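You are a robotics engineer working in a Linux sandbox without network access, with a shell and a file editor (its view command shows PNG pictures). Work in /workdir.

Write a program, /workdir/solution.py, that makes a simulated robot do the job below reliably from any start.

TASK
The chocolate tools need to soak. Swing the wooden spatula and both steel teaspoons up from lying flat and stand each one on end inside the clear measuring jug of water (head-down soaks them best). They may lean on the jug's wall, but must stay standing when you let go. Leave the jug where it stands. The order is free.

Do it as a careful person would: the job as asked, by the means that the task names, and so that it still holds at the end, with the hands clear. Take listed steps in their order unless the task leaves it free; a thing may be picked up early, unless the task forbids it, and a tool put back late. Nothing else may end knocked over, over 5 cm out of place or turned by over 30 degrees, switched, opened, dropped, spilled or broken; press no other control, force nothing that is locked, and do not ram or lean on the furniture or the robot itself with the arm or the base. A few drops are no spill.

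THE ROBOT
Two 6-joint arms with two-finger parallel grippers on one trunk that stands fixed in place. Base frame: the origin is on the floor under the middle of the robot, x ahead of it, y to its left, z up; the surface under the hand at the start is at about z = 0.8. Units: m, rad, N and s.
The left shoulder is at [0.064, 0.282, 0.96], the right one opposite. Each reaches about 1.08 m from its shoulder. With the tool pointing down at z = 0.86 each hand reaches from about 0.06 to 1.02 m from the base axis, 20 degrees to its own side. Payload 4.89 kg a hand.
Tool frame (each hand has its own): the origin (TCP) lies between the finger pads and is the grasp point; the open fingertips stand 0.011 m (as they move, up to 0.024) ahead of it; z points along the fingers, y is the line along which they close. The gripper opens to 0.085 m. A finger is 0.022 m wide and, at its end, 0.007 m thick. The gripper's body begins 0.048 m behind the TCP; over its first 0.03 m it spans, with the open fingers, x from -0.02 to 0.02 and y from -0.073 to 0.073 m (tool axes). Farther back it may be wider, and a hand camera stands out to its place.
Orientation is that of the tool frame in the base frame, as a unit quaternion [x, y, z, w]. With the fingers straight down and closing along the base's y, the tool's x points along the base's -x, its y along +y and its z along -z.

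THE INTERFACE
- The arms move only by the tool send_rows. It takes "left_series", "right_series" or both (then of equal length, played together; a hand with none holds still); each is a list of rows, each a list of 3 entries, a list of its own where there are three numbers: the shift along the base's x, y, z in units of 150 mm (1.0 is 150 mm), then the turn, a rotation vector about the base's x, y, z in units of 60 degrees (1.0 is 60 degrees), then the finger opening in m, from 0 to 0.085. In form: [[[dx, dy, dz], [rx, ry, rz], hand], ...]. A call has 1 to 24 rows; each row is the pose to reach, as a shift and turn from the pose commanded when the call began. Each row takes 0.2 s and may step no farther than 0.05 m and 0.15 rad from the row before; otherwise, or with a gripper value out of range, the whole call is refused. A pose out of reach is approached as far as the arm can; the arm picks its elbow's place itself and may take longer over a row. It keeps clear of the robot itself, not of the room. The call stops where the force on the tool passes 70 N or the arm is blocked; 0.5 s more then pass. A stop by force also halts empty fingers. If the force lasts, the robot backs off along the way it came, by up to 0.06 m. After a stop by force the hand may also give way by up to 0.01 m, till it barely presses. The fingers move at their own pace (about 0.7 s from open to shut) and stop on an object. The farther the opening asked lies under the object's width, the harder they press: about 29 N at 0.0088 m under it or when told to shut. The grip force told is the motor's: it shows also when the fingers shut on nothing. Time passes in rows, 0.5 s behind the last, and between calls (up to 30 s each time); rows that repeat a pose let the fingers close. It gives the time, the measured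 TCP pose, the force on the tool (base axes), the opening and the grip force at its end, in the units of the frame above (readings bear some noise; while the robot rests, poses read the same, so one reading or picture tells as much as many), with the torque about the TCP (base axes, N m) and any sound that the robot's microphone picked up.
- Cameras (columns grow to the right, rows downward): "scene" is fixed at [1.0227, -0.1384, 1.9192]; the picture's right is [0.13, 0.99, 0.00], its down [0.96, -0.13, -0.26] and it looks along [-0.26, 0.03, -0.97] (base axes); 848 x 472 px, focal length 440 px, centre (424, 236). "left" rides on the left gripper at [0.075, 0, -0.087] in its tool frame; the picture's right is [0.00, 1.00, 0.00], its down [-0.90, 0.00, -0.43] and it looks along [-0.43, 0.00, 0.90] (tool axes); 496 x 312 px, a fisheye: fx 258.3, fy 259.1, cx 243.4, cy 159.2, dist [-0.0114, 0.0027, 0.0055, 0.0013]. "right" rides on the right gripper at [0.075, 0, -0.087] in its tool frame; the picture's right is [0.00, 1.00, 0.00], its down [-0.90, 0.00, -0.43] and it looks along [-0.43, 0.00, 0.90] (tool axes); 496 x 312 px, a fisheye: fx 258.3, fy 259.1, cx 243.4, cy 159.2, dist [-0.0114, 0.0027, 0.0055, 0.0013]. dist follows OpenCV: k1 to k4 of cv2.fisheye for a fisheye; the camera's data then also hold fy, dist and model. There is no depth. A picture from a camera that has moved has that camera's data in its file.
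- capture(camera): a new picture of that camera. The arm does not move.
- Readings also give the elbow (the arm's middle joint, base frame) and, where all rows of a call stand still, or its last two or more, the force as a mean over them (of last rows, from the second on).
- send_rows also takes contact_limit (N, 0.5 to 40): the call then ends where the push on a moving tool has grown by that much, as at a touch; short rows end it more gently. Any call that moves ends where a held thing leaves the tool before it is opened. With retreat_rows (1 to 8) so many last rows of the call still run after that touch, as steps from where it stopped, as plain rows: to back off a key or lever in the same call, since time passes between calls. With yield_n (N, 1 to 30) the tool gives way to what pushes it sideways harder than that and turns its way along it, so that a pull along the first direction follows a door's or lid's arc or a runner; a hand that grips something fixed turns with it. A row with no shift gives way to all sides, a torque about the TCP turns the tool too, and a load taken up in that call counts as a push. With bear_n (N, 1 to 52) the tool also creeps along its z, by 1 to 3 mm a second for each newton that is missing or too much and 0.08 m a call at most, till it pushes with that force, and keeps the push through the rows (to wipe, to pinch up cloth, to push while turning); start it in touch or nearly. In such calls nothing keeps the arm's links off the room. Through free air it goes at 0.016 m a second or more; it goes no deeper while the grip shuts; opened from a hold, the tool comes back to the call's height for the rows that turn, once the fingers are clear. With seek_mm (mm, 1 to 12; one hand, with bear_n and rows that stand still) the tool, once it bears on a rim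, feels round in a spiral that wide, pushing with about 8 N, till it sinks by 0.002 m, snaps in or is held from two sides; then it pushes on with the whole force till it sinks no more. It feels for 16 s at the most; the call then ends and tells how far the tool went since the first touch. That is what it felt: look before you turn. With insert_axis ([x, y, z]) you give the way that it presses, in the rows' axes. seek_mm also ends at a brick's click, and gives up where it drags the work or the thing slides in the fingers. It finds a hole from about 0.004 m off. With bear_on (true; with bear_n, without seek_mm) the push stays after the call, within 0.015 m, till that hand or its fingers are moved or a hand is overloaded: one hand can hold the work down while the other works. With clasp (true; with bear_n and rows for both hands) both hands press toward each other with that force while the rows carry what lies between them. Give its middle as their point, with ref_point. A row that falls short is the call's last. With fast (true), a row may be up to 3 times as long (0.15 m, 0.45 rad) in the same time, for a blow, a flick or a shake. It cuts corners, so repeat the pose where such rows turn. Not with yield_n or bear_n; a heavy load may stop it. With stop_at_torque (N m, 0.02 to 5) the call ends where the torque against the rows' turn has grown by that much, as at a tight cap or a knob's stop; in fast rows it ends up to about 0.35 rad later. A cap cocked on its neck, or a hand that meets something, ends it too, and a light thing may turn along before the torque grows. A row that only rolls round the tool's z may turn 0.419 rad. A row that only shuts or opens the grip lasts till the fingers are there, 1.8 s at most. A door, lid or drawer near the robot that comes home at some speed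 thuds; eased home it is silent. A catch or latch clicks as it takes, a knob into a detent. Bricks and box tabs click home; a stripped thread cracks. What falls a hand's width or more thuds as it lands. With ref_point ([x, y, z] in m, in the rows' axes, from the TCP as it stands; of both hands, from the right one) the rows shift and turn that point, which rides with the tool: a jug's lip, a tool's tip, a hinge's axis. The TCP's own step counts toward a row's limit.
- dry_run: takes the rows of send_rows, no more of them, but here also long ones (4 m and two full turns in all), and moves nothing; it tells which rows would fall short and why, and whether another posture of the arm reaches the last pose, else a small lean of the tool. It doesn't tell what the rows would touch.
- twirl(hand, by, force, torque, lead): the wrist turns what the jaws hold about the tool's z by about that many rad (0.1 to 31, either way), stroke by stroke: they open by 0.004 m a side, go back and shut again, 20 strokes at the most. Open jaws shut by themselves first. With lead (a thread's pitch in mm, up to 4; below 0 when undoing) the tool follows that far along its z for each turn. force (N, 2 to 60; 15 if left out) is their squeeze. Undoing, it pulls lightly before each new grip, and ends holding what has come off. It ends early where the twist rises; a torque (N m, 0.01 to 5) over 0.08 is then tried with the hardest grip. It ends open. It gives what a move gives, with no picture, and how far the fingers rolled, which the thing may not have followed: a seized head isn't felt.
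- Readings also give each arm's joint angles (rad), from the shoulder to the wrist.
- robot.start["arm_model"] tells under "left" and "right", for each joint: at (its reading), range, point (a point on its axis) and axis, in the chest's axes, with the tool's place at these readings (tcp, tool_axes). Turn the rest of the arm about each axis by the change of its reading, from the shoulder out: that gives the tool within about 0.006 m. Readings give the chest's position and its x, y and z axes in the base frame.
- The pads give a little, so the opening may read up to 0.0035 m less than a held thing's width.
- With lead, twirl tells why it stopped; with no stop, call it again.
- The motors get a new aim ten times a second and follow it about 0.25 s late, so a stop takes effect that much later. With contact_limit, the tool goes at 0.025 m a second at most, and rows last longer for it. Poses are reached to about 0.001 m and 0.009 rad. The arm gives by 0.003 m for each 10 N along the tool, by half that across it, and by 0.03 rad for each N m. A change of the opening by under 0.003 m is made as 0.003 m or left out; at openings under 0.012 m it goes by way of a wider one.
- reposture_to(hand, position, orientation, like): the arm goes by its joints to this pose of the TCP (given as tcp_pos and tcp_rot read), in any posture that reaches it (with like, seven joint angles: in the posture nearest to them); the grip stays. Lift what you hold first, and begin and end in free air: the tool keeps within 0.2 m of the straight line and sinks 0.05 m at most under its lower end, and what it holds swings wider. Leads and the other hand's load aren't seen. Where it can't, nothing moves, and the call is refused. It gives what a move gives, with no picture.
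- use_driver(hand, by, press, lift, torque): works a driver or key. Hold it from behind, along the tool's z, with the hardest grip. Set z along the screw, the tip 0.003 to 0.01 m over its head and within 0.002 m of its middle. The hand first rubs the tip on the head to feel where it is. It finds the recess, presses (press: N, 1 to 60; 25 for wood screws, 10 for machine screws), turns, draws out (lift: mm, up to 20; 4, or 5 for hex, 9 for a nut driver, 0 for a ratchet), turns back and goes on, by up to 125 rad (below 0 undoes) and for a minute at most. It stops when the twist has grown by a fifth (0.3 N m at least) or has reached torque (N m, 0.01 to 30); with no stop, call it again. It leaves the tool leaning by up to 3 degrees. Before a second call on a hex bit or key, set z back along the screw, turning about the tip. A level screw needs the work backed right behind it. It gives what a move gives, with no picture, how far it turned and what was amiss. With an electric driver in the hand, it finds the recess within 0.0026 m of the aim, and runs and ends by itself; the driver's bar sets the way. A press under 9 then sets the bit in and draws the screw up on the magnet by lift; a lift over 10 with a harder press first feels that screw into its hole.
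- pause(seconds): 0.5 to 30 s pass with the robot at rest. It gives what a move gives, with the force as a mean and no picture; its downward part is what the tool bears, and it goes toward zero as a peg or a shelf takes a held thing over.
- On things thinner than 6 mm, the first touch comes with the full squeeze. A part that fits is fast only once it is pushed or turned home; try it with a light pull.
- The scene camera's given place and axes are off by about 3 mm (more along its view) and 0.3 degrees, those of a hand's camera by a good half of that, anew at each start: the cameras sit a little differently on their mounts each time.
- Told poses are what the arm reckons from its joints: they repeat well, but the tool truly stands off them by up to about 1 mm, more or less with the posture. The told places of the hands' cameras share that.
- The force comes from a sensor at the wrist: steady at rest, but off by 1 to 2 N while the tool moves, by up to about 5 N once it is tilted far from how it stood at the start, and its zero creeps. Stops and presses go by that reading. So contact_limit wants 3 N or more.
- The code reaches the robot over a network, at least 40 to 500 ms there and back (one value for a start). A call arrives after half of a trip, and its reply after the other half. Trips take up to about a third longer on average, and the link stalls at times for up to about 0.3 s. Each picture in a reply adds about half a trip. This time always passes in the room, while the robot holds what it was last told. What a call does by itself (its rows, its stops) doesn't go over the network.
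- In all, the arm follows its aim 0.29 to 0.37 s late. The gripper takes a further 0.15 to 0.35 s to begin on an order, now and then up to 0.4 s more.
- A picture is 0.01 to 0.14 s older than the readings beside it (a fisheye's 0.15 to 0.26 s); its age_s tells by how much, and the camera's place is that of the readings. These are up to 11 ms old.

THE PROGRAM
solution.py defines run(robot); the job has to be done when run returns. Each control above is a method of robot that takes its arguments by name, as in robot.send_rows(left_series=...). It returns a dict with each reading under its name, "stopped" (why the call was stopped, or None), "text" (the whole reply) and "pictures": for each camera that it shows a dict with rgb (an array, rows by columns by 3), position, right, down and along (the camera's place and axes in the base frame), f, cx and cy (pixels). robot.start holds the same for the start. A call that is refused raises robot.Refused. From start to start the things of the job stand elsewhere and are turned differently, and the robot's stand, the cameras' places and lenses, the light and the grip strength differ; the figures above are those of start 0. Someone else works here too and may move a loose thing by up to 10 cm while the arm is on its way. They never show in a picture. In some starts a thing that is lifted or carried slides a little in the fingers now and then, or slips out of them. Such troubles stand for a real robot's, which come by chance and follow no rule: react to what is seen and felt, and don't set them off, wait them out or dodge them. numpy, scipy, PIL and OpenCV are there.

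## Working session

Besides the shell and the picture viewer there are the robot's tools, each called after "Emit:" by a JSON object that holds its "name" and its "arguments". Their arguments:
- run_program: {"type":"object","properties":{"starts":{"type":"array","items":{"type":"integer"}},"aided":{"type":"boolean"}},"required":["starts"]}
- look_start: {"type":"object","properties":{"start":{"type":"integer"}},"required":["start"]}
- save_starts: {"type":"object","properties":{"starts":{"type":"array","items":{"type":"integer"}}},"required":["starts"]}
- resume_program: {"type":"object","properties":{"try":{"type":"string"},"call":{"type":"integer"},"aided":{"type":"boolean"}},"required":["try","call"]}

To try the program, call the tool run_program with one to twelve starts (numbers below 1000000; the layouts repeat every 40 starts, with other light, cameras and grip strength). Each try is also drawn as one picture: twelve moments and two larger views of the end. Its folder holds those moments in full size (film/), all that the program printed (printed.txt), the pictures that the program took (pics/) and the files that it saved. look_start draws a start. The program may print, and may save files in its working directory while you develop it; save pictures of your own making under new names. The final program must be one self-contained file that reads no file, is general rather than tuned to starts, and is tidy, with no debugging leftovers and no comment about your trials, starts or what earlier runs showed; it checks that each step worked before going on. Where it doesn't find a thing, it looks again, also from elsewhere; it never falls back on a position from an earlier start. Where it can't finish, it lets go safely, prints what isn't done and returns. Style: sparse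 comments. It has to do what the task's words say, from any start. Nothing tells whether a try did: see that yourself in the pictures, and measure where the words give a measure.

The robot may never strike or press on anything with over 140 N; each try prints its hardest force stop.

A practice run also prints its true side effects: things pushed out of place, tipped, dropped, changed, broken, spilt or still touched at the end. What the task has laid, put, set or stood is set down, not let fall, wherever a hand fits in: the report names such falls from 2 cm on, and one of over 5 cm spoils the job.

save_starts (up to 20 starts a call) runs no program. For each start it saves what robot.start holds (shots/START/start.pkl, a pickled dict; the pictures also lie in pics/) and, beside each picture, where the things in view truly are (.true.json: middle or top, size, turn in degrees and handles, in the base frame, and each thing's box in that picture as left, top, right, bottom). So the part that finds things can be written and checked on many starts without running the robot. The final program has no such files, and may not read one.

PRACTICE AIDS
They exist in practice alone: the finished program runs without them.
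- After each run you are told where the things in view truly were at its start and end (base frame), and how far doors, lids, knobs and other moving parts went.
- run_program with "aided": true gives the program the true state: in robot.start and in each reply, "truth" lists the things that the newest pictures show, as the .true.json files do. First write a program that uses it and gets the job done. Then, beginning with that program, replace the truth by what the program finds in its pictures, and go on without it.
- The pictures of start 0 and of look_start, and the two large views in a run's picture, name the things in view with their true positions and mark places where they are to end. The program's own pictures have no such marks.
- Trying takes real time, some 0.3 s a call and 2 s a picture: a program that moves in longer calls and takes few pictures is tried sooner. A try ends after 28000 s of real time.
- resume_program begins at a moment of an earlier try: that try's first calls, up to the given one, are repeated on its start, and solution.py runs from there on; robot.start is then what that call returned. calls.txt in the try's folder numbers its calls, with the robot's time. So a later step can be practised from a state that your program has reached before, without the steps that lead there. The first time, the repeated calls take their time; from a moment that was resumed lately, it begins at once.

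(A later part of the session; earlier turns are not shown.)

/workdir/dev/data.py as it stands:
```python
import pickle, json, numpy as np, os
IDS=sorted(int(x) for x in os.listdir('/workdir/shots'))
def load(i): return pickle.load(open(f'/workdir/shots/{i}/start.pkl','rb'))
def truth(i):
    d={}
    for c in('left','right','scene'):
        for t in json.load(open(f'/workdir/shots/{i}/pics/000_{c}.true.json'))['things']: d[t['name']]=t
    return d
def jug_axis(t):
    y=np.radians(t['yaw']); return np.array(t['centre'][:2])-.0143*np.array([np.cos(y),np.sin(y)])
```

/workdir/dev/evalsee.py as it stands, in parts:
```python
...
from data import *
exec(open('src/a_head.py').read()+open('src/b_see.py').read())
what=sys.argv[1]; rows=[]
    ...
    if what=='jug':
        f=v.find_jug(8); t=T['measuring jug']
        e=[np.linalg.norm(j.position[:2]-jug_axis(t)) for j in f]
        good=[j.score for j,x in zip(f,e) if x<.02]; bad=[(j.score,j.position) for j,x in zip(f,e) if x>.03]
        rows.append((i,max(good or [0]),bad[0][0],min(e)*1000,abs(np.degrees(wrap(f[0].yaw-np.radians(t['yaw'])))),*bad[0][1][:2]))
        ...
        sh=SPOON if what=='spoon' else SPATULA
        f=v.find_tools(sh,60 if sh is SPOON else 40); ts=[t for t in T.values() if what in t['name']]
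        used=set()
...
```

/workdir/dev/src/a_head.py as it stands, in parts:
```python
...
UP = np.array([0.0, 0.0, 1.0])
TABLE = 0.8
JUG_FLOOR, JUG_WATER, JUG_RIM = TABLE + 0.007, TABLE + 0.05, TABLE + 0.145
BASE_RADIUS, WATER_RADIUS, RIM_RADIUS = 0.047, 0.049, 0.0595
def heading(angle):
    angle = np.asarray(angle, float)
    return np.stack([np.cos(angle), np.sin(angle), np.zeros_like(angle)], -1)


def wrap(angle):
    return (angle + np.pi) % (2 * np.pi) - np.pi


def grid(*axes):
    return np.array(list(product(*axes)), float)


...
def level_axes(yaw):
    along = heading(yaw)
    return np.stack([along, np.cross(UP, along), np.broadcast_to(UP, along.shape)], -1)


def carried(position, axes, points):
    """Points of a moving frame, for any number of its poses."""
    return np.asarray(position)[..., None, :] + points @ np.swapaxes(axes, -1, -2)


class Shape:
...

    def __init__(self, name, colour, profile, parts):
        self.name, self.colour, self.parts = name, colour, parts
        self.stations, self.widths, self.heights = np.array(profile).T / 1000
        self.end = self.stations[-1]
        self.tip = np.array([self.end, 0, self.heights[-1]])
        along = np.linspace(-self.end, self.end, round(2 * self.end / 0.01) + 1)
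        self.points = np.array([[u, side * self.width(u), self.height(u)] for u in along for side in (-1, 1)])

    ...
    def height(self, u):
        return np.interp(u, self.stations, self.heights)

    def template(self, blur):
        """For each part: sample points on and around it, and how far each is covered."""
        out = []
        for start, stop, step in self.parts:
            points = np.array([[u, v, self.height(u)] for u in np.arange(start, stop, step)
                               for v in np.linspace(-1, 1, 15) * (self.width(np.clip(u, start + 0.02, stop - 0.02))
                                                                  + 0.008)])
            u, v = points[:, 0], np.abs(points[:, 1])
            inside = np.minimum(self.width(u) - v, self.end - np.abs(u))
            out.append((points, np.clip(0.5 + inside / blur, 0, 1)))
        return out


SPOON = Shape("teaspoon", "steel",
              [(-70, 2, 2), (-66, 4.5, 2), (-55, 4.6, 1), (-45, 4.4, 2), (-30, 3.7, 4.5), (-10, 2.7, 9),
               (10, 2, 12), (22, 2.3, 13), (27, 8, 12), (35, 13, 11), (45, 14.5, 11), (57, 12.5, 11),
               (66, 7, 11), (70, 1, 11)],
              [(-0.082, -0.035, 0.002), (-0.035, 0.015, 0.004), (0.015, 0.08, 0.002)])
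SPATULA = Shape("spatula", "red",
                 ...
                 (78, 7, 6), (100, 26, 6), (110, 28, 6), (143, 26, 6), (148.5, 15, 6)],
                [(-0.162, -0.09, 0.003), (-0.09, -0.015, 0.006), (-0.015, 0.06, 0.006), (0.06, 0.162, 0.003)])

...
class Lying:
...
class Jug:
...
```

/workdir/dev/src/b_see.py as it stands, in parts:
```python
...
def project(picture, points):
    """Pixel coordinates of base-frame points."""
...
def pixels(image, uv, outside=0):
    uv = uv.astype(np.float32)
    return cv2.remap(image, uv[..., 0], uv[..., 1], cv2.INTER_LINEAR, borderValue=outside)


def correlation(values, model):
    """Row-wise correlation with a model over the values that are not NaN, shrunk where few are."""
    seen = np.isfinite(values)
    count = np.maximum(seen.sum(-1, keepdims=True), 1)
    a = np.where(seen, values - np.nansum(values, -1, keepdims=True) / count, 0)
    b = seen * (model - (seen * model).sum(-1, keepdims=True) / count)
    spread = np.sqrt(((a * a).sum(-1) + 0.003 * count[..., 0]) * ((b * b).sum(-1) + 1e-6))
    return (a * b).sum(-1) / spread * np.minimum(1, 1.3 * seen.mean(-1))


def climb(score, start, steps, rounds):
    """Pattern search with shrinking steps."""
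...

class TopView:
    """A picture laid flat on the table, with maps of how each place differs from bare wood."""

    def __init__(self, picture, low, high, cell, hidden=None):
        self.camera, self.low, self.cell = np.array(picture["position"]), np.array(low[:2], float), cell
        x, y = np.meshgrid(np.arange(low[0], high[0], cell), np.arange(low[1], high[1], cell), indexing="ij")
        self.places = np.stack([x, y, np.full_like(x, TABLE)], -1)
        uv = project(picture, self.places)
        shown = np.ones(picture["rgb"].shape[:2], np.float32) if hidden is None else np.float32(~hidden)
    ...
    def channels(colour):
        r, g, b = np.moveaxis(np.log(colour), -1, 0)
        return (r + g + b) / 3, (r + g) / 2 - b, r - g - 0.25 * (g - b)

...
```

View /workdir/dev/z.png

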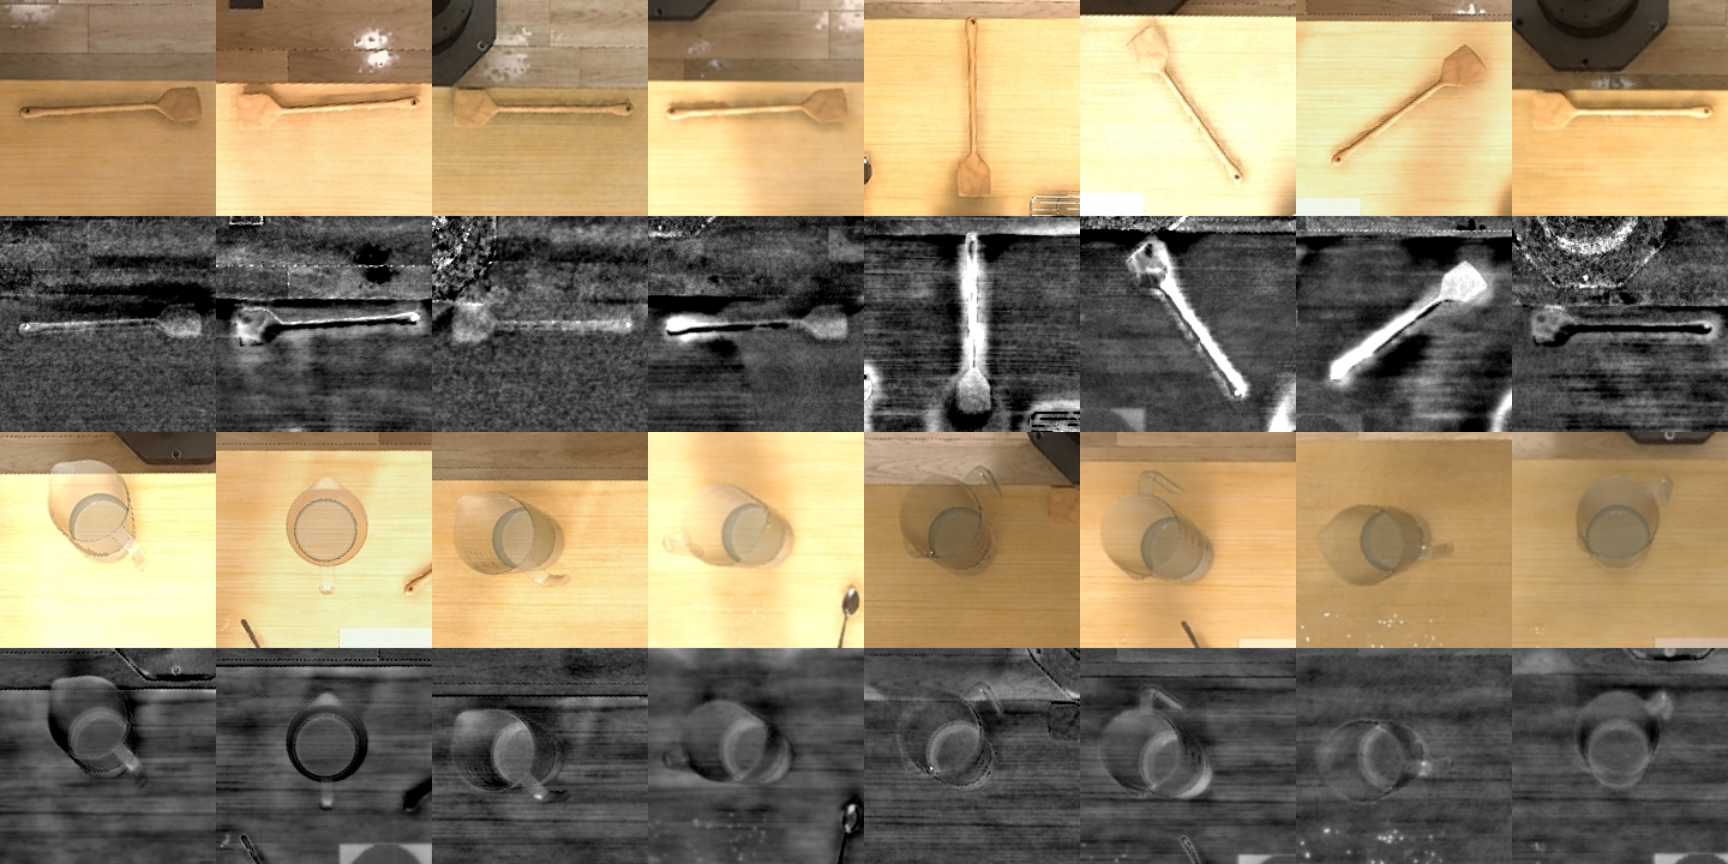

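```bash
cd /workdir/dev; python3 - <<'E'
s=open('src/a_head.py').read()
a=s.index('    def template(self, blur):'); b=s.index('SPOON = Shape')
s=s[:a]+'''    def outline(self, start=-1, stop=1):
        """Evenly spaced points round the tool's edge and the edge's direction at each."""
        side = np.column_stack([self.stations, self.widths])
        corners = np.vstack([side, side[::-1] * [1, -1], side[:1]])
        way = np.concatenate([[0], np.cumsum(np.linalg.norm(np.diff(corners, axis=0), axis=1))])
        marks = np.linspace(0, way[-1], 160, endpoint=False)
        u, v = (np.interp(marks, way, c) for c in corners.T)
        angles = np.arctan2(np.roll(v, -1) - np.roll(v, 1), np.roll(u, -1) - np.roll(u, 1))
        keep = (u >= start) & (u < stop)
        return np.column_stack([u, v, self.height(u)])[keep], angles[keep]

    def patch(self, start, stop, blur):
        """Points on and around a stretch of the tool, and how far the tool covers each."""
        reach = self.width(np.linspace(start, stop, 20)).max() + 0.008
        u, v = grid(np.linspace(start, stop, 28), np.linspace(-reach, reach, 19)).T
        inside = np.minimum(self.width(u) - np.abs(v), self.end - np.abs(u))
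        return np.column_stack([u, v, self.height(u)]), np.clip(0.5 + inside / blur, 0, 1)


'''+s[b:]
s=s.replace("[(-0.082, -0.035, 0.002), (-0.035, 0.015, 0.004), (0.015, 0.08, 0.002)]","[(-0.082, -0.035), (-0.035, 0.015), (0.015, 0.08)]")
s=s.replace("[(-0.162, -0.09, 0.003), (-0.09, -0.015, 0.006), (-0.015, 0.06, 0.006), (0.06, 0.162, 0.003)]","[(-0.162, -0.06), (-0.06, 0.07), (0.07, 0.162)]")
open('src/a_head.py','w').write(s)
s=open('src/b_see.py').read()
s=s[:s.index('class TopView')]+'''def channels(rgb):
    """Lightness, yellowness and redness."""
    r, g, b = np.moveaxis(np.log(rgb.astype(np.float32) + 8), -1, 0)
    return np.array([(r + g + b) / 3, (r + g) / 2 - b, r - g - 0.25 * (g - b)])


class TopView:
    """A picture laid flat on the table, with maps of its edges and of how it differs from bare wood."""

    def __init__(self, picture, low, high, cell, hidden=None):
        self.camera, self.low, self.cell = np.array(picture["position"]), np.array(low[:2], float), cell
        x, y = np.meshgrid(np.arange(low[0], high[0], cell), np.arange(low[1], high[1], cell), indexing="ij")
        self.places = np.stack([x, y, np.full_like(x, TABLE)], -1)
        self.pixel = max(cell, np.linalg.norm(self.places.mean((0, 1)) - self.camera) / picture["f"])
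        uv = project(picture, self.places)
        shown = np.ones(picture["rgb"].shape[:2], np.float32) if hidden is None else np.float32(~hidden)
        self.seen = ndimage.binary_erosion(pixels(shown, uv) > 0.99, iterations=3)
        self.rgb = pixels(picture["rgb"], uv)
        self.colour = channels(self.rgb)
        wood = channels(self.background(0.11))
        self.light, self.yellow, self.red = self.colour - wood
        steel = np.maximum(-self.yellow / np.maximum(wood[1], 0.12), -1.1 * self.light - 0.15)
        self.maps = {"steel": self.masked(np.clip(steel, 0, 0.9)), "red": self.masked(np.clip(12 * self.red, -0.6, 1.2))}
        self.edges = self.edge_field()

    def masked(self, values):
        return np.where(self.seen, values, np.nan).astype(np.float32)

    def smooth(self, values, size):
        return cv2.GaussianBlur(np.nan_to_num(values), (0, 0), size / self.cell)

    def background(self, size):
        step = max(1, round(size / self.cell / 30))
        small = self.rgb[::step, ::step].copy()
        seen = self.seen[::step, ::step]
        if seen.any():
            small[~seen] = np.median(small[seen], 0)
        return cv2.resize(cv2.medianBlur(small, round(size / self.cell / step) | 1), self.rgb.shape[1::-1])

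    def edge_field(self):
        """Cosine and sine of twice the edge direction, faded where there is only grain."""
        gx, gy = np.gradient([weight * self.smooth(c, 0.5 * self.pixel)
                              for weight, c in zip((1, 1, 2), self.colour)], axis=(1, 2))
        xx, yy, xy = (self.smooth((a * b).sum(0), 0.6 * self.pixel) for a, b in ((gx, gx), (gy, gy), (gx, gy)))
        grain = np.percentile((xx + yy)[self.seen], 25) if self.seen.any() else 1.0
        return np.array([yy - xx, -2 * xy]) / (xx + yy + 5 * grain + 1e-12) * self.seen

    def on_table(self, points):
        """Where the camera sees these points against the table."""
        ray = points - self.camera
        return self.camera[:2] + ray[..., :2] * (TABLE - self.camera[2]) / np.minimum(ray[..., 2:], -1e-3)

    def at(self, values, points, outside=np.nan):
        cells = ((self.on_table(points) - self.low) / self.cell)[..., ::-1]
        return pixels(values, cells.reshape(-1, cells.shape[-2], 2), outside).reshape(cells.shape[:-1])

    def edge_match(self, points, angles):
        cos, sin = (self.at(field.astype(np.float32), points, 0) for field in self.edges)
        return (cos * np.cos(2 * angles) + sin * np.sin(2 * angles)).mean(-1)

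    def outline_search(self, points, angles, yaws, count):
        """The best poses (x, y, yaw) of an outline anywhere in the view."""
        level, step = points[:, 2].mean(), round(0.004 / self.cell)
        scale = (self.camera[2] - TABLE) / (self.camera[2] - TABLE - level)
        fields = [self.smooth(field, 0.002)[::step, ::step].astype(np.float32) for field in self.edges]
        half = int(np.linalg.norm(points[:, :2], axis=1).max() * scale / (step * self.cell)) + 2
        best, best_yaw = np.full(fields[0].shape, -np.inf), np.zeros(fields[0].shape)
        for yaw in yaws:
            cells = np.rint((points @ level_axes(yaw).T)[:, :2] * scale / (step * self.cell)).astype(int) + half
            score = 0
            for field, wave in zip(fields, (np.cos, np.sin)):
                kernel = np.zeros((2 * half + 1, 2 * half + 1), np.float32)
                np.add.at(kernel, tuple(cells.T), wave(2 * (angles + yaw)) * (1.5 - np.abs(np.cos(angles)) ** 8))
                score = score + cv2.filter2D(field, -1, kernel, borderType=cv2.BORDER_CONSTANT)
            best_yaw[score > best] = yaw
            best = np.maximum(best, score)
        top = best == ndimage.maximum_filter(best, 7)
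        order = np.argsort(-best[top])[:count]
        places = self.camera[:2] + (self.places[::step, ::step][top][order, :2] - self.camera[:2]) / scale
        return np.column_stack([places, best_yaw[top][order]])

    def tool_score(self, shape):
        parts = [(shape.outline(*part), shape.patch(*part, 1.7 * self.pixel)) for part in shape.parts]

        def score(poses):
            frames = np.column_stack([poses[:, :2], np.full(len(poses), TABLE)]), level_axes(poses[:, 2])
            each = np.array([
                (1 - shape.trust) * self.edge_match(carried(*frames, edge), angles + poses[:, 2:])
                + shape.trust * correlation(self.at(self.maps[shape.colour], carried(*frames, patch)), cover)
                for (edge, angles), (patch, cover) in parts])
            return 0.6 * each.mean(0) + 0.4 * each.min(0)
        return score

    def find_tools(self, shape, count=150):
        """Tools of one shape, the best match first."""
        score = self.tool_score(shape)
        poses = self.outline_search(*shape.outline(), np.arange(0, 2 * np.pi, 0.007 / shape.end), count)
        poses = np.vstack([poses, poses + [0, 0, np.pi]])
        found = []
        for pose in poses[np.argsort(-score(poses))[:6]]:
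            pose, value = climb(score, pose, (0.005, 0.005, 0.004 / shape.end), 5)
            found.append(Lying(shape, np.array([*pose[:2], TABLE]), wrap(pose[2]), value))
        found.sort(key=lambda tool: -tool.score)
        return [tool for i, tool in enumerate(found)
                if all(np.linalg.norm(tool.position - other.position) > 0.02 for other in found[:i])]

    def find_jug(self, count=40):
        """Places where the water's edge and the rim both show, greyer inside than out; the best first."""
        angles = np.linspace(0, 2 * np.pi, 90, endpoint=False)
        ring, along = heading(angles), angles + np.pi / 2
        width = max(0.0015, self.pixel)
        grey = self.masked(self.smooth(-self.colour[1] - 0.5 * self.colour[0], width / 2))

        def circle(places, radius, level, full):
            centre = np.column_stack([places, np.full(len(places), level)])[:, None]
            step = self.at(grey, centre + ring * (radius - width)) - self.at(grey, centre + ring * (radius + width))
            return (np.nan_to_num(np.tanh(step / full)).mean(1) + self.edge_match(centre + ring * radius, along)) / 2

        def score(places):
            water, rim = circle(places, WATER_RADIUS, JUG_WATER, 0.1), circle(places, RIM_RADIUS, JUG_RIM, 0.05)
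            return 0.4 * water + 0.2 * rim + 0.4 * np.minimum(water, rim)

        places = self.outline_search(ring * WATER_RADIUS + (JUG_WATER - TABLE) * UP, along, [0], count)[:, :2]
        found = []
        for place in places[np.argsort(-score(places))[:6]]:
            place, value = climb(score, place, (0.006, 0.006), 5)
            found.append(Jug(np.array([*place, TABLE]), 0.0, value))
        found.sort(key=lambda jug: -jug.score)
        for jug in found[:1]:
            jug.yaw = self.handle_side(jug.position)
        return found

    def handle_side(self, position):
        """The direction in which the jug's handle shows as a bar with two edges."""
        yaws = np.radians(np.arange(0, 360, 3))
        bar = np.array([[r, 0, 0.132] for r in np.arange(0.066, 0.094, 0.002)])
        strip = [carried(position, level_axes(yaws), bar + [0, v, 0]) for v in (-0.015, -0.009, 0, 0.009, 0.015)]
        grey = self.masked(self.smooth(-self.colour[1], 0.0025))
        left, middle, right = (self.at(grey, points) for points in strip[::2])
        paler = np.nan_to_num(np.tanh((2 * middle - left - right - 0.7 * np.abs(left - right)) / 0.15)).mean(1)
        edges = np.minimum(*(self.edge_match(points, yaws[:, None]) for points in strip[1::2]))
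        return yaws[(paler + edges).argmax()]

'''
open('src/b_see.py','w').write(s)
s=open('src/a_head.py').read()
s=s.replace("def __init__(self, name, colour, profile, parts):\n        self.name, self.colour, self.parts = name, colour, parts","def __init__(self, name, colour, trust, profile, parts):\n        self.name, self.colour, self.trust, self.parts = name, colour, trust, parts")
s=s.replace('"steel",','"steel", 0.6,').replace('"red",','"red", 0.25,')
open('src/a_head.py','w').write(s)
s=open('evalsee.py').read().replace("find_jug(8)","find_jug()").replace("find_tools(sh,60 if sh is SPOON else 40)","find_tools(sh)").replace("if x>.03]","if x>.03]+[(0,[0,0])]").replace(">.02]\n",">.03]+[Lying(sh,np.zeros(3),0,0)]\n")
open('evalsee.py','w').write(s)
E
export OMP_NUM_THREADS=1 OPENBLAS_NUM_THREADS=1; python3 evalsee.py spoon & python3 evalsee.py spatula > o1; wait; cat o1; python3 evalsee.py jug
```

```text
time 0.20429420471191406 1.66713547706604 n 160
id good bad err yawerr badxy
[[  0.     0.43   0.32   0.  ]
 [  0.72   0.49   1.37   0.03]
 [  0.84   0.58   5.07   0.4 ]
 [  0.9    0.65  11.02   1.23]
 [  0.92   0.67 282.93  42.46]]
[[ 15.     0.     0.64 228.75  42.46   1.26   0.43]
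 [ 18.     0.     0.65 277.15   6.27   0.69   0.24]
 [ 83.     0.     0.65 282.93  32.01   0.61   0.47]
 [  3.     0.65   0.67  12.72   0.97   1.22   0.63]
 [ 89.     0.66   0.61   5.39   1.67   0.5    0.16]]
[[16.    0.81  0.67  9.51  1.13  0.76  0.03]
 [16.    0.81  0.67 12.37  0.23  0.76  0.03]
 [ 3.    0.74  0.67 10.6   0.06  1.22  0.63]
 [ 3.    0.65  0.67 12.72  0.97  1.22  0.63]]
[[ 15.     0.     0.64 228.75  42.46   1.26   0.43]
 [ 83.     0.     0.65 282.93  32.01   0.61   0.47]
 [ 18.     0.     0.65 277.15   6.27   0.69   0.24]
 [ 88.     0.72   0.61   3.08   1.85   1.22   0.38]]
time 0.16226553916931152 2.6173832416534424 n 80
id good bad err yawerr badxy
[[ 0.49  0.31  0.63  0.  ]
 [ 0.56  0.33  1.16  0.03]
 [ 0.7   0.43  5.46  0.4 ]
 [ 0.79  0.51 11.    1.42]
 [ 0.81  0.54 13.18  2.92]]
[[57.    0.49  0.45  6.23  1.    1.16  0.42]
 [89.    0.5   0.32  3.79  0.67  0.4  -0.2 ]
 [54.    0.53  0.34  5.7   0.15  0.52 -0.01]
 [80.    0.55  0.38  5.46  2.6   0.76  0.17]
 [86.    0.56  0.42  1.9   0.87  0.54  0.48]]
[[55.    0.76  0.54  4.58  0.56  1.1   0.41]
 [19.    0.76  0.54  2.05  0.79  0.92  0.59]
 [ 0.    0.65  0.53  8.99  0.29  1.15  0.42]
 [59.    0.77  0.51  8.86  0.65  1.14  0.41]]
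[[125.     0.75   0.41   4.56   2.92   0.63   0.27]
 [120.     0.63   0.41   3.38   2.88   0.38  -0.14]
 [ 80.     0.55   0.38   5.46   2.6    0.76   0.17]
 [ 18.     0.69   0.43   7.06   1.93   0.68   0.2 ]]
time 0.08851408958435059 0.10706472396850586 n 80
id good bad err yawerr badxy
[[ 0.47  0.19  0.27  0.  ]
 [ 0.53  0.2   1.17  0.  ]
 [ 0.63  0.25  5.08  1.  ]
 [ 0.73  0.4   9.78  3.  ]
 [ 0.77  0.45 12.73 54.  ]]
[[ 96.     0.47   0.21   1.76   2.     0.55  -0.03]
 [122.     0.47   0.24   4.36   0.     1.17  -0.42]
 [ 89.     0.53   0.31   3.72   2.     0.97   0.27]
 [ 17.     0.53   0.32   9.03   1.     0.97   0.33]
 [ 43.     0.53   0.23   0.85   1.     0.48   0.08]]
[[  9.     0.65   0.45   6.75   2.     0.99   0.27]
 [ 19.     0.72   0.43   1.64   2.     0.98   0.32]
 [ 48.     0.61   0.42   4.33   0.     1.02   0.27]
 [128.     0.55   0.41   9.58   0.     1.03   0.27]]
[[126.     0.55   0.3    1.52  54.     1.12  -0.42]
 [ 86.     0.55   0.27   5.35  45.     0.88   0.02]
 [125.     0.53   0.29   3.71  26.     0.98   0.03]
 [ 46.     0.58   0.23   2.26   3.     1.14   0.5 ]]
```

```bash
cd /workdir/dev; python3 - <<'E'
s=open('src/a_head.py').read()
a=s.index('    def outline(self'); b=s.index('    def patch(')
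s=s[:a]+'''    def outline(self, start=-1, stop=1):
        """Evenly spaced points round the tool's edge, the edge's direction at each, and points just outside."""
        side = np.column_stack([self.stations, self.widths])
        corners = np.vstack([side, side[::-1] * [1, -1], side[:1]])
        way = np.concatenate([[0], np.cumsum(np.linalg.norm(np.diff(corners, axis=0), axis=1))])
        marks = np.linspace(0, way[-1], 160, endpoint=False)
        u, v = (np.interp(marks, way, c) for c in corners.T)
        angles = np.arctan2(np.roll(v, -1) - np.roll(v, 1), np.roll(u, -1) - np.roll(u, 1))
        keep = (u >= start) & (u < stop)
        points = np.column_stack([u, v, self.height(u)])[keep]
        return points, angles[keep], points + 0.016 * heading(angles[keep] + np.pi / 2)

'''+s[b:]
open('src/a_head.py','w').write(s)
s=open('src/b_see.py').read()
s=s.replace("def outline_search(self, points, angles, yaws, count):","def outline_search(self, points, angles, beside, yaws, count):")
s=s.replace('''        half = int(np.linalg.norm(points''','''        weights = np.concatenate([1.5 - np.cos(angles) ** 8, 0.7 * (np.cos(angles) ** 8 - 1.5)])
        points, angles = np.vstack([points, beside]), np.tile(angles, 2)
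        half = int(np.linalg.norm(points''')
s=s.replace("* (1.5 - np.abs(np.cos(angles)) ** 8))","* weights)")
s=s.replace('''                for (edge, angles), (patch, cover) in parts])''','''                - 0.4 * self.at(self.busy, carried(*frames, beside), 0.3).mean(-1)
                for (edge, angles, beside), (patch, cover) in parts])''')
s=s.replace("        self.edges = self.edge_field()\n","        self.edges = self.edge_field()\n        self.busy = np.float32(np.clip(3 * np.maximum(np.abs(self.yellow), 0.4 * np.abs(self.light)) - 0.2, 0, 1) * self.seen)\n")
s=s.replace("        places = self.outline_search(ring * WATER_RADIUS + (JUG_WATER - TABLE) * UP, along, [0], count)[:, :2]","        water = ring * WATER_RADIUS + (JUG_WATER - TABLE) * UP\n        places = self.outline_search(water, along, water - 0.025 * ring, [0], count)[:, :2]")
s=s.replace("0.003 * count","shrink * count").replace("def correlation(values, model):","def correlation(values, model, shrink=0.01):")
open('src/b_see.py','w').write(s)
E
export OMP_NUM_THREADS=1 OPENBLAS_NUM_THREADS=1; python3 evalsee.py spoon & python3 evalsee.py spatula > o1; wait; cat o1; python3 evalsee.py jug | head -7
```

```text
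time 0.08866643905639648 1.8790221214294434 n 160
id good bad err yawerr badxy
[[  0.     0.36   0.65   0.  ]
 [  0.67   0.41   1.36   0.04]
 [  0.8    0.52   5.11   0.39]
 [  0.88   0.62  10.99   1.14]
 [  0.9    0.65 277.15  42.37]]
[[ 15.     0.     0.58 228.74  42.37   0.61   0.06]
 [ 18.     0.     0.63 277.15   6.27   0.69   0.24]
 [  3.     0.57   0.62  13.9    0.97   1.22   0.63]
 [ 88.     0.61   0.44   3.64   0.24   0.94   0.61]
 [ 48.     0.62   0.5    3.3    1.11   0.84   0.25]]
[[11.    0.87  0.65  2.86  0.38  0.68  0.13]
 [11.    0.87  0.65  5.19  0.33  0.68  0.13]
 [16.    0.75  0.63 10.04  1.08  0.76  0.03]
 [16.    0.79  0.63 12.37  0.23  0.76  0.03]]
[[ 15.     0.     0.58 228.74  42.37   0.61   0.06]
 [ 18.     0.     0.63 277.15   6.27   0.69   0.24]
 [ 88.     0.69   0.44   2.44   1.8    0.94   0.61]
 [ 89.     0.62   0.57   5.78   1.6    0.5    0.16]]
time 0.0905461311340332 2.647515058517456 n 80
id good bad err yawerr badxy
[[ 0.48  0.28  0.63  0.01]
 [ 0.54  0.33  1.3   0.05]
 [ 0.69  0.41  5.58  0.4 ]
 [ 0.78  0.48 12.41  1.53]
 [ 0.8   0.53 15.42  4.37]]
[[57.    0.48  0.43  6.23  1.    1.16  0.42]
 [89.    0.5   0.28  3.79  0.67  0.71  0.29]
 [83.    0.51  0.46 12.41  3.06  0.61  0.46]
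 [54.    0.52  0.33  5.7   0.11  0.53  0.14]
 [80.    0.54  0.33 15.42  0.96  0.49 -0.25]]
[[55.    0.75  0.53  4.58  0.56  1.1   0.41]
 [ 0.    0.64  0.51  8.99  0.29  1.15  0.42]
 [59.    0.76  0.49  8.87  0.65  1.15  0.41]
 [85.    0.76  0.49  6.43  0.04  1.2   0.42]]
[[122.     0.56   0.4    6.18   4.37   0.56   0.04]
 [ 83.     0.51   0.46  12.41   3.06   0.61   0.46]
 [120.     0.62   0.35   3.38   2.88   0.38  -0.14]
 [ 18.     0.66   0.37   7.71   2.41   0.53   0.24]]
time 0.08760714530944824 0.09636497497558594 n 80
id good bad err yawerr badxy
[[ 0.47  0.15  0.27  0.  ]
 [ 0.53  0.18  1.17  0.  ]
 [ 0.63  0.25  5.08  1.  ]
 [ 0.73  0.39  9.78  3.  ]
 [ 0.77  0.45 12.72 54.  ]]
```

```bash
cd /workdir/dev; python3 - <<'E'
from data import *
from PIL import Image
exec(open('src/a_head.py').read()+open('src/b_see.py').read())
tiles=[]
for i,c in ((15,'stirring spoon'),(15,'teaspoon'),(18,'stirring spoon'),(18,'teaspoon'),(3,'stirring spoon'),(3,(1.22,.63)),(11,(.68,.13)),(88,'teaspoon')):
    pic=load(i)['pictures']['scene']; v=TopView(pic,(.36,-.7),(1.3,.75),.002)
    if isinstance(c,str):
        t=truth(i)[c]; c=t['centre']; print(i,climb(v.tool_score(SPOON),[*c[:2],np.radians(t['yaw'])],(.008,.008,.03),5))
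        P=v.outline_search(*SPOON.outline(),np.arange(0,2*np.pi,.1),150); k=np.linalg.norm(P[:,:2]-c[:2],axis=1).argmin(); print('   ',k,P[k],v.tool_score(SPOON)(P[k:k+1]))
    a,b=((np.array(c[:2])-v.low)/.002).astype(int); a=min(a,420); sl=np.s_[a-50:a+50,b-50:b+50]
    g=np.clip(np.nan_to_num(v.maps['steel'])[sl]*255,0,255).astype(np.uint8)
    tiles.append(cv2.resize(np.vstack([v.rgb[sl],np.dstack([g]*3)]),None,fx=2,fy=2))
Image.fromarray(np.hstack(tiles)).save('z.png')
E
```

```text
15 (array([ 0.8194816 ,  0.1496176 , -1.92807547]), np.float64(0.6470910861928294))
    22 [0.81570813 0.15299976 4.4       ] [0.29623437]
15 (array([ 0.9953456 , -0.161     , -3.07393948]), np.float64(0.786103535029366))
    0 [ 0.99439798 -0.1607002   3.2       ] [0.7805873]
18 (array([0.9033856, 0.1769216, 0.2561061]), np.float64(0.8711587864163901))
    1 [0.90307602 0.17652767 0.2       ] [0.74940233]
18 (array([ 0.9495328 , -0.0985216 ,  0.38641514]), np.float64(0.8592605542072818))
    0 [ 0.95071777 -0.0974124   0.3       ] [0.46404922]
3 (array([ 0.847024 ,  0.3268816, -0.9452858]), np.float64(0.7011132367758752))
    8 [0.84674012 0.32322433 5.4       ] [0.46961055]
88 (array([ 1.0572144 , -0.23356   ,  2.99331573]), np.float64(0.6914768860531886))
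    2 [ 1.05885107 -0.23462596  3.        ] [0.68317822]
```

View /workdir/dev/z.png

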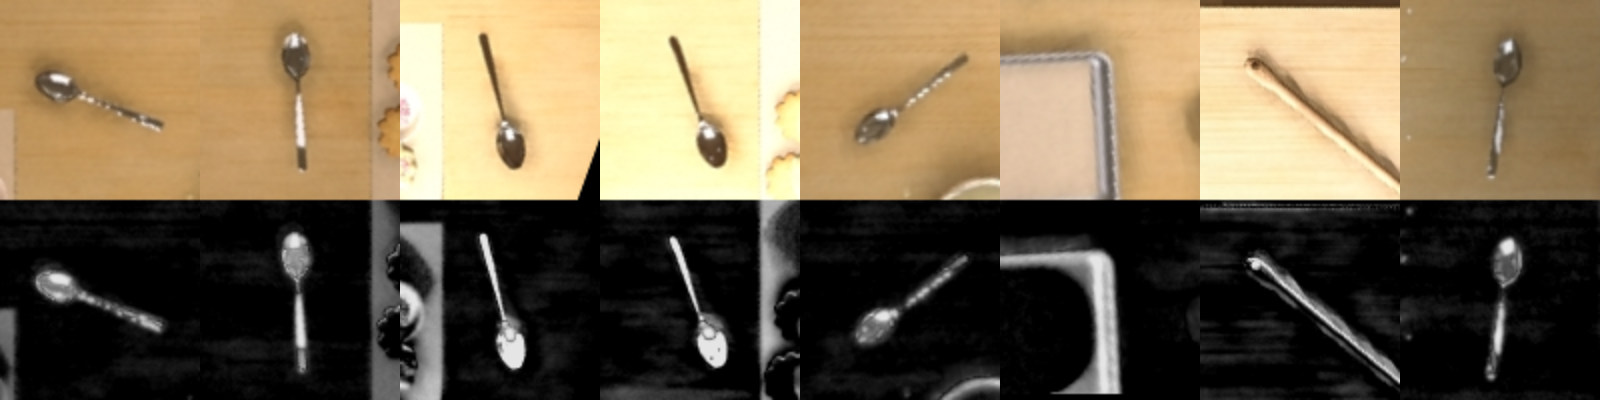

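```bash
cd /workdir/dev; python3 - <<'E'
s=open('src/b_see.py').read()
s=s.replace('''        poses = np.vstack([poses, poses + [0, 0, np.pi]])
        found = []
        for pose in poses[np.argsort(-score(poses))[:6]]:
''','''        nudges = grid((0,), (-0.002, 0, 0.002), np.array([-0.0025, 0, 0.0025, np.pi * shape.end]) / shape.end)
        trials = np.array([pose + np.column_stack([nudges[:, 1:2] * heading(pose[2] + np.pi / 2)[:2], nudges[:, 2]])
                           for pose in poses])
        values = np.array([score(trial) for trial in trials])
        found = []
        for i in np.argsort(-values.max(1))[:8]:
            pose = trials[i, values[i].argmax()]
''').replace("count=150","count=80")
s=s.replace("return 0.6 * each.mean(0) + 0.4 * each.min(0)","return 0.35 * each.mean(0) + 0.35 * each.min(0) + 0.3 * each[-1]")
open('src/b_see.py','w').write(s)
s=open('src/a_head.py').read()
s=s.replace("[(-0.082, -0.035), (-0.035, 0.015), (0.015, 0.08)]","[(-0.088, -0.035), (-0.035, 0.02), (0.018, 0.08)]")
open('src/a_head.py','w').write(s)
E
export OMP_NUM_THREADS=1 OPENBLAS_NUM_THREADS=1; python3 evalsee.py spoon | head -16 & python3 evalsee.py spatula > o1; wait; head -16 o1
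```

```text
time 0.10189580917358398 2.6738178730010986 n 160
id good bad err yawerr badxy
[[ 0.57  0.38  0.58  0.  ]
 [ 0.67  0.41  1.37  0.03]
 [ 0.8   0.5   4.91  0.4 ]
 [ 0.87  0.59 10.94  1.3 ]
 [ 0.89  0.62 15.64  1.89]]
[[ 3.    0.57  0.61 15.64  0.34  1.22  0.63]
 [89.    0.61  0.5   5.76  1.72  0.5   0.16]
 [88.    0.62  0.44  3.69  0.26  0.94  0.61]
 [48.    0.63  0.47  4.04  1.38  0.84  0.25]
 [17.    0.64  0.42  4.53  0.31  1.   -0.07]]
[[95.    0.83  0.62  7.56  0.09  0.61  0.06]
 [95.    0.72  0.62  5.42  0.75  0.61  0.06]
 [11.    0.88  0.61  3.15  0.77  0.68  0.13]
 [11.    0.85  0.61  5.19  0.39  0.68  0.13]]
time 0.07740592956542969 2.1366066932678223 n 80
id good bad err yawerr badxy
[[ 0.44  0.25  0.73  0.  ]
 [ 0.51  0.29  1.22  0.06]
 [ 0.67  0.37  5.51  0.41]
 [ 0.77  0.45 12.24  1.24]
 [ 0.8   0.49 15.79  2.1 ]]
[[57.    0.44  0.41  6.57  0.88  1.16  0.42]
 [89.    0.46  0.27  3.89  0.7   0.4  -0.2 ]
 [80.    0.49  0.33 15.79  0.98  0.76  0.17]
 [83.    0.49  0.4  12.36  2.1   0.61  0.46]
 [86.    0.51  0.34  2.14  0.85  0.51  0.01]]
[[55.    0.73  0.49  4.88  0.76  1.1   0.41]
 [ 0.    0.6   0.49  8.71  0.26  1.15  0.42]
 [85.    0.76  0.46  6.57  0.08  1.2   0.42]
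 [59.    0.76  0.46  8.84  0.62  1.15  0.41]]
```

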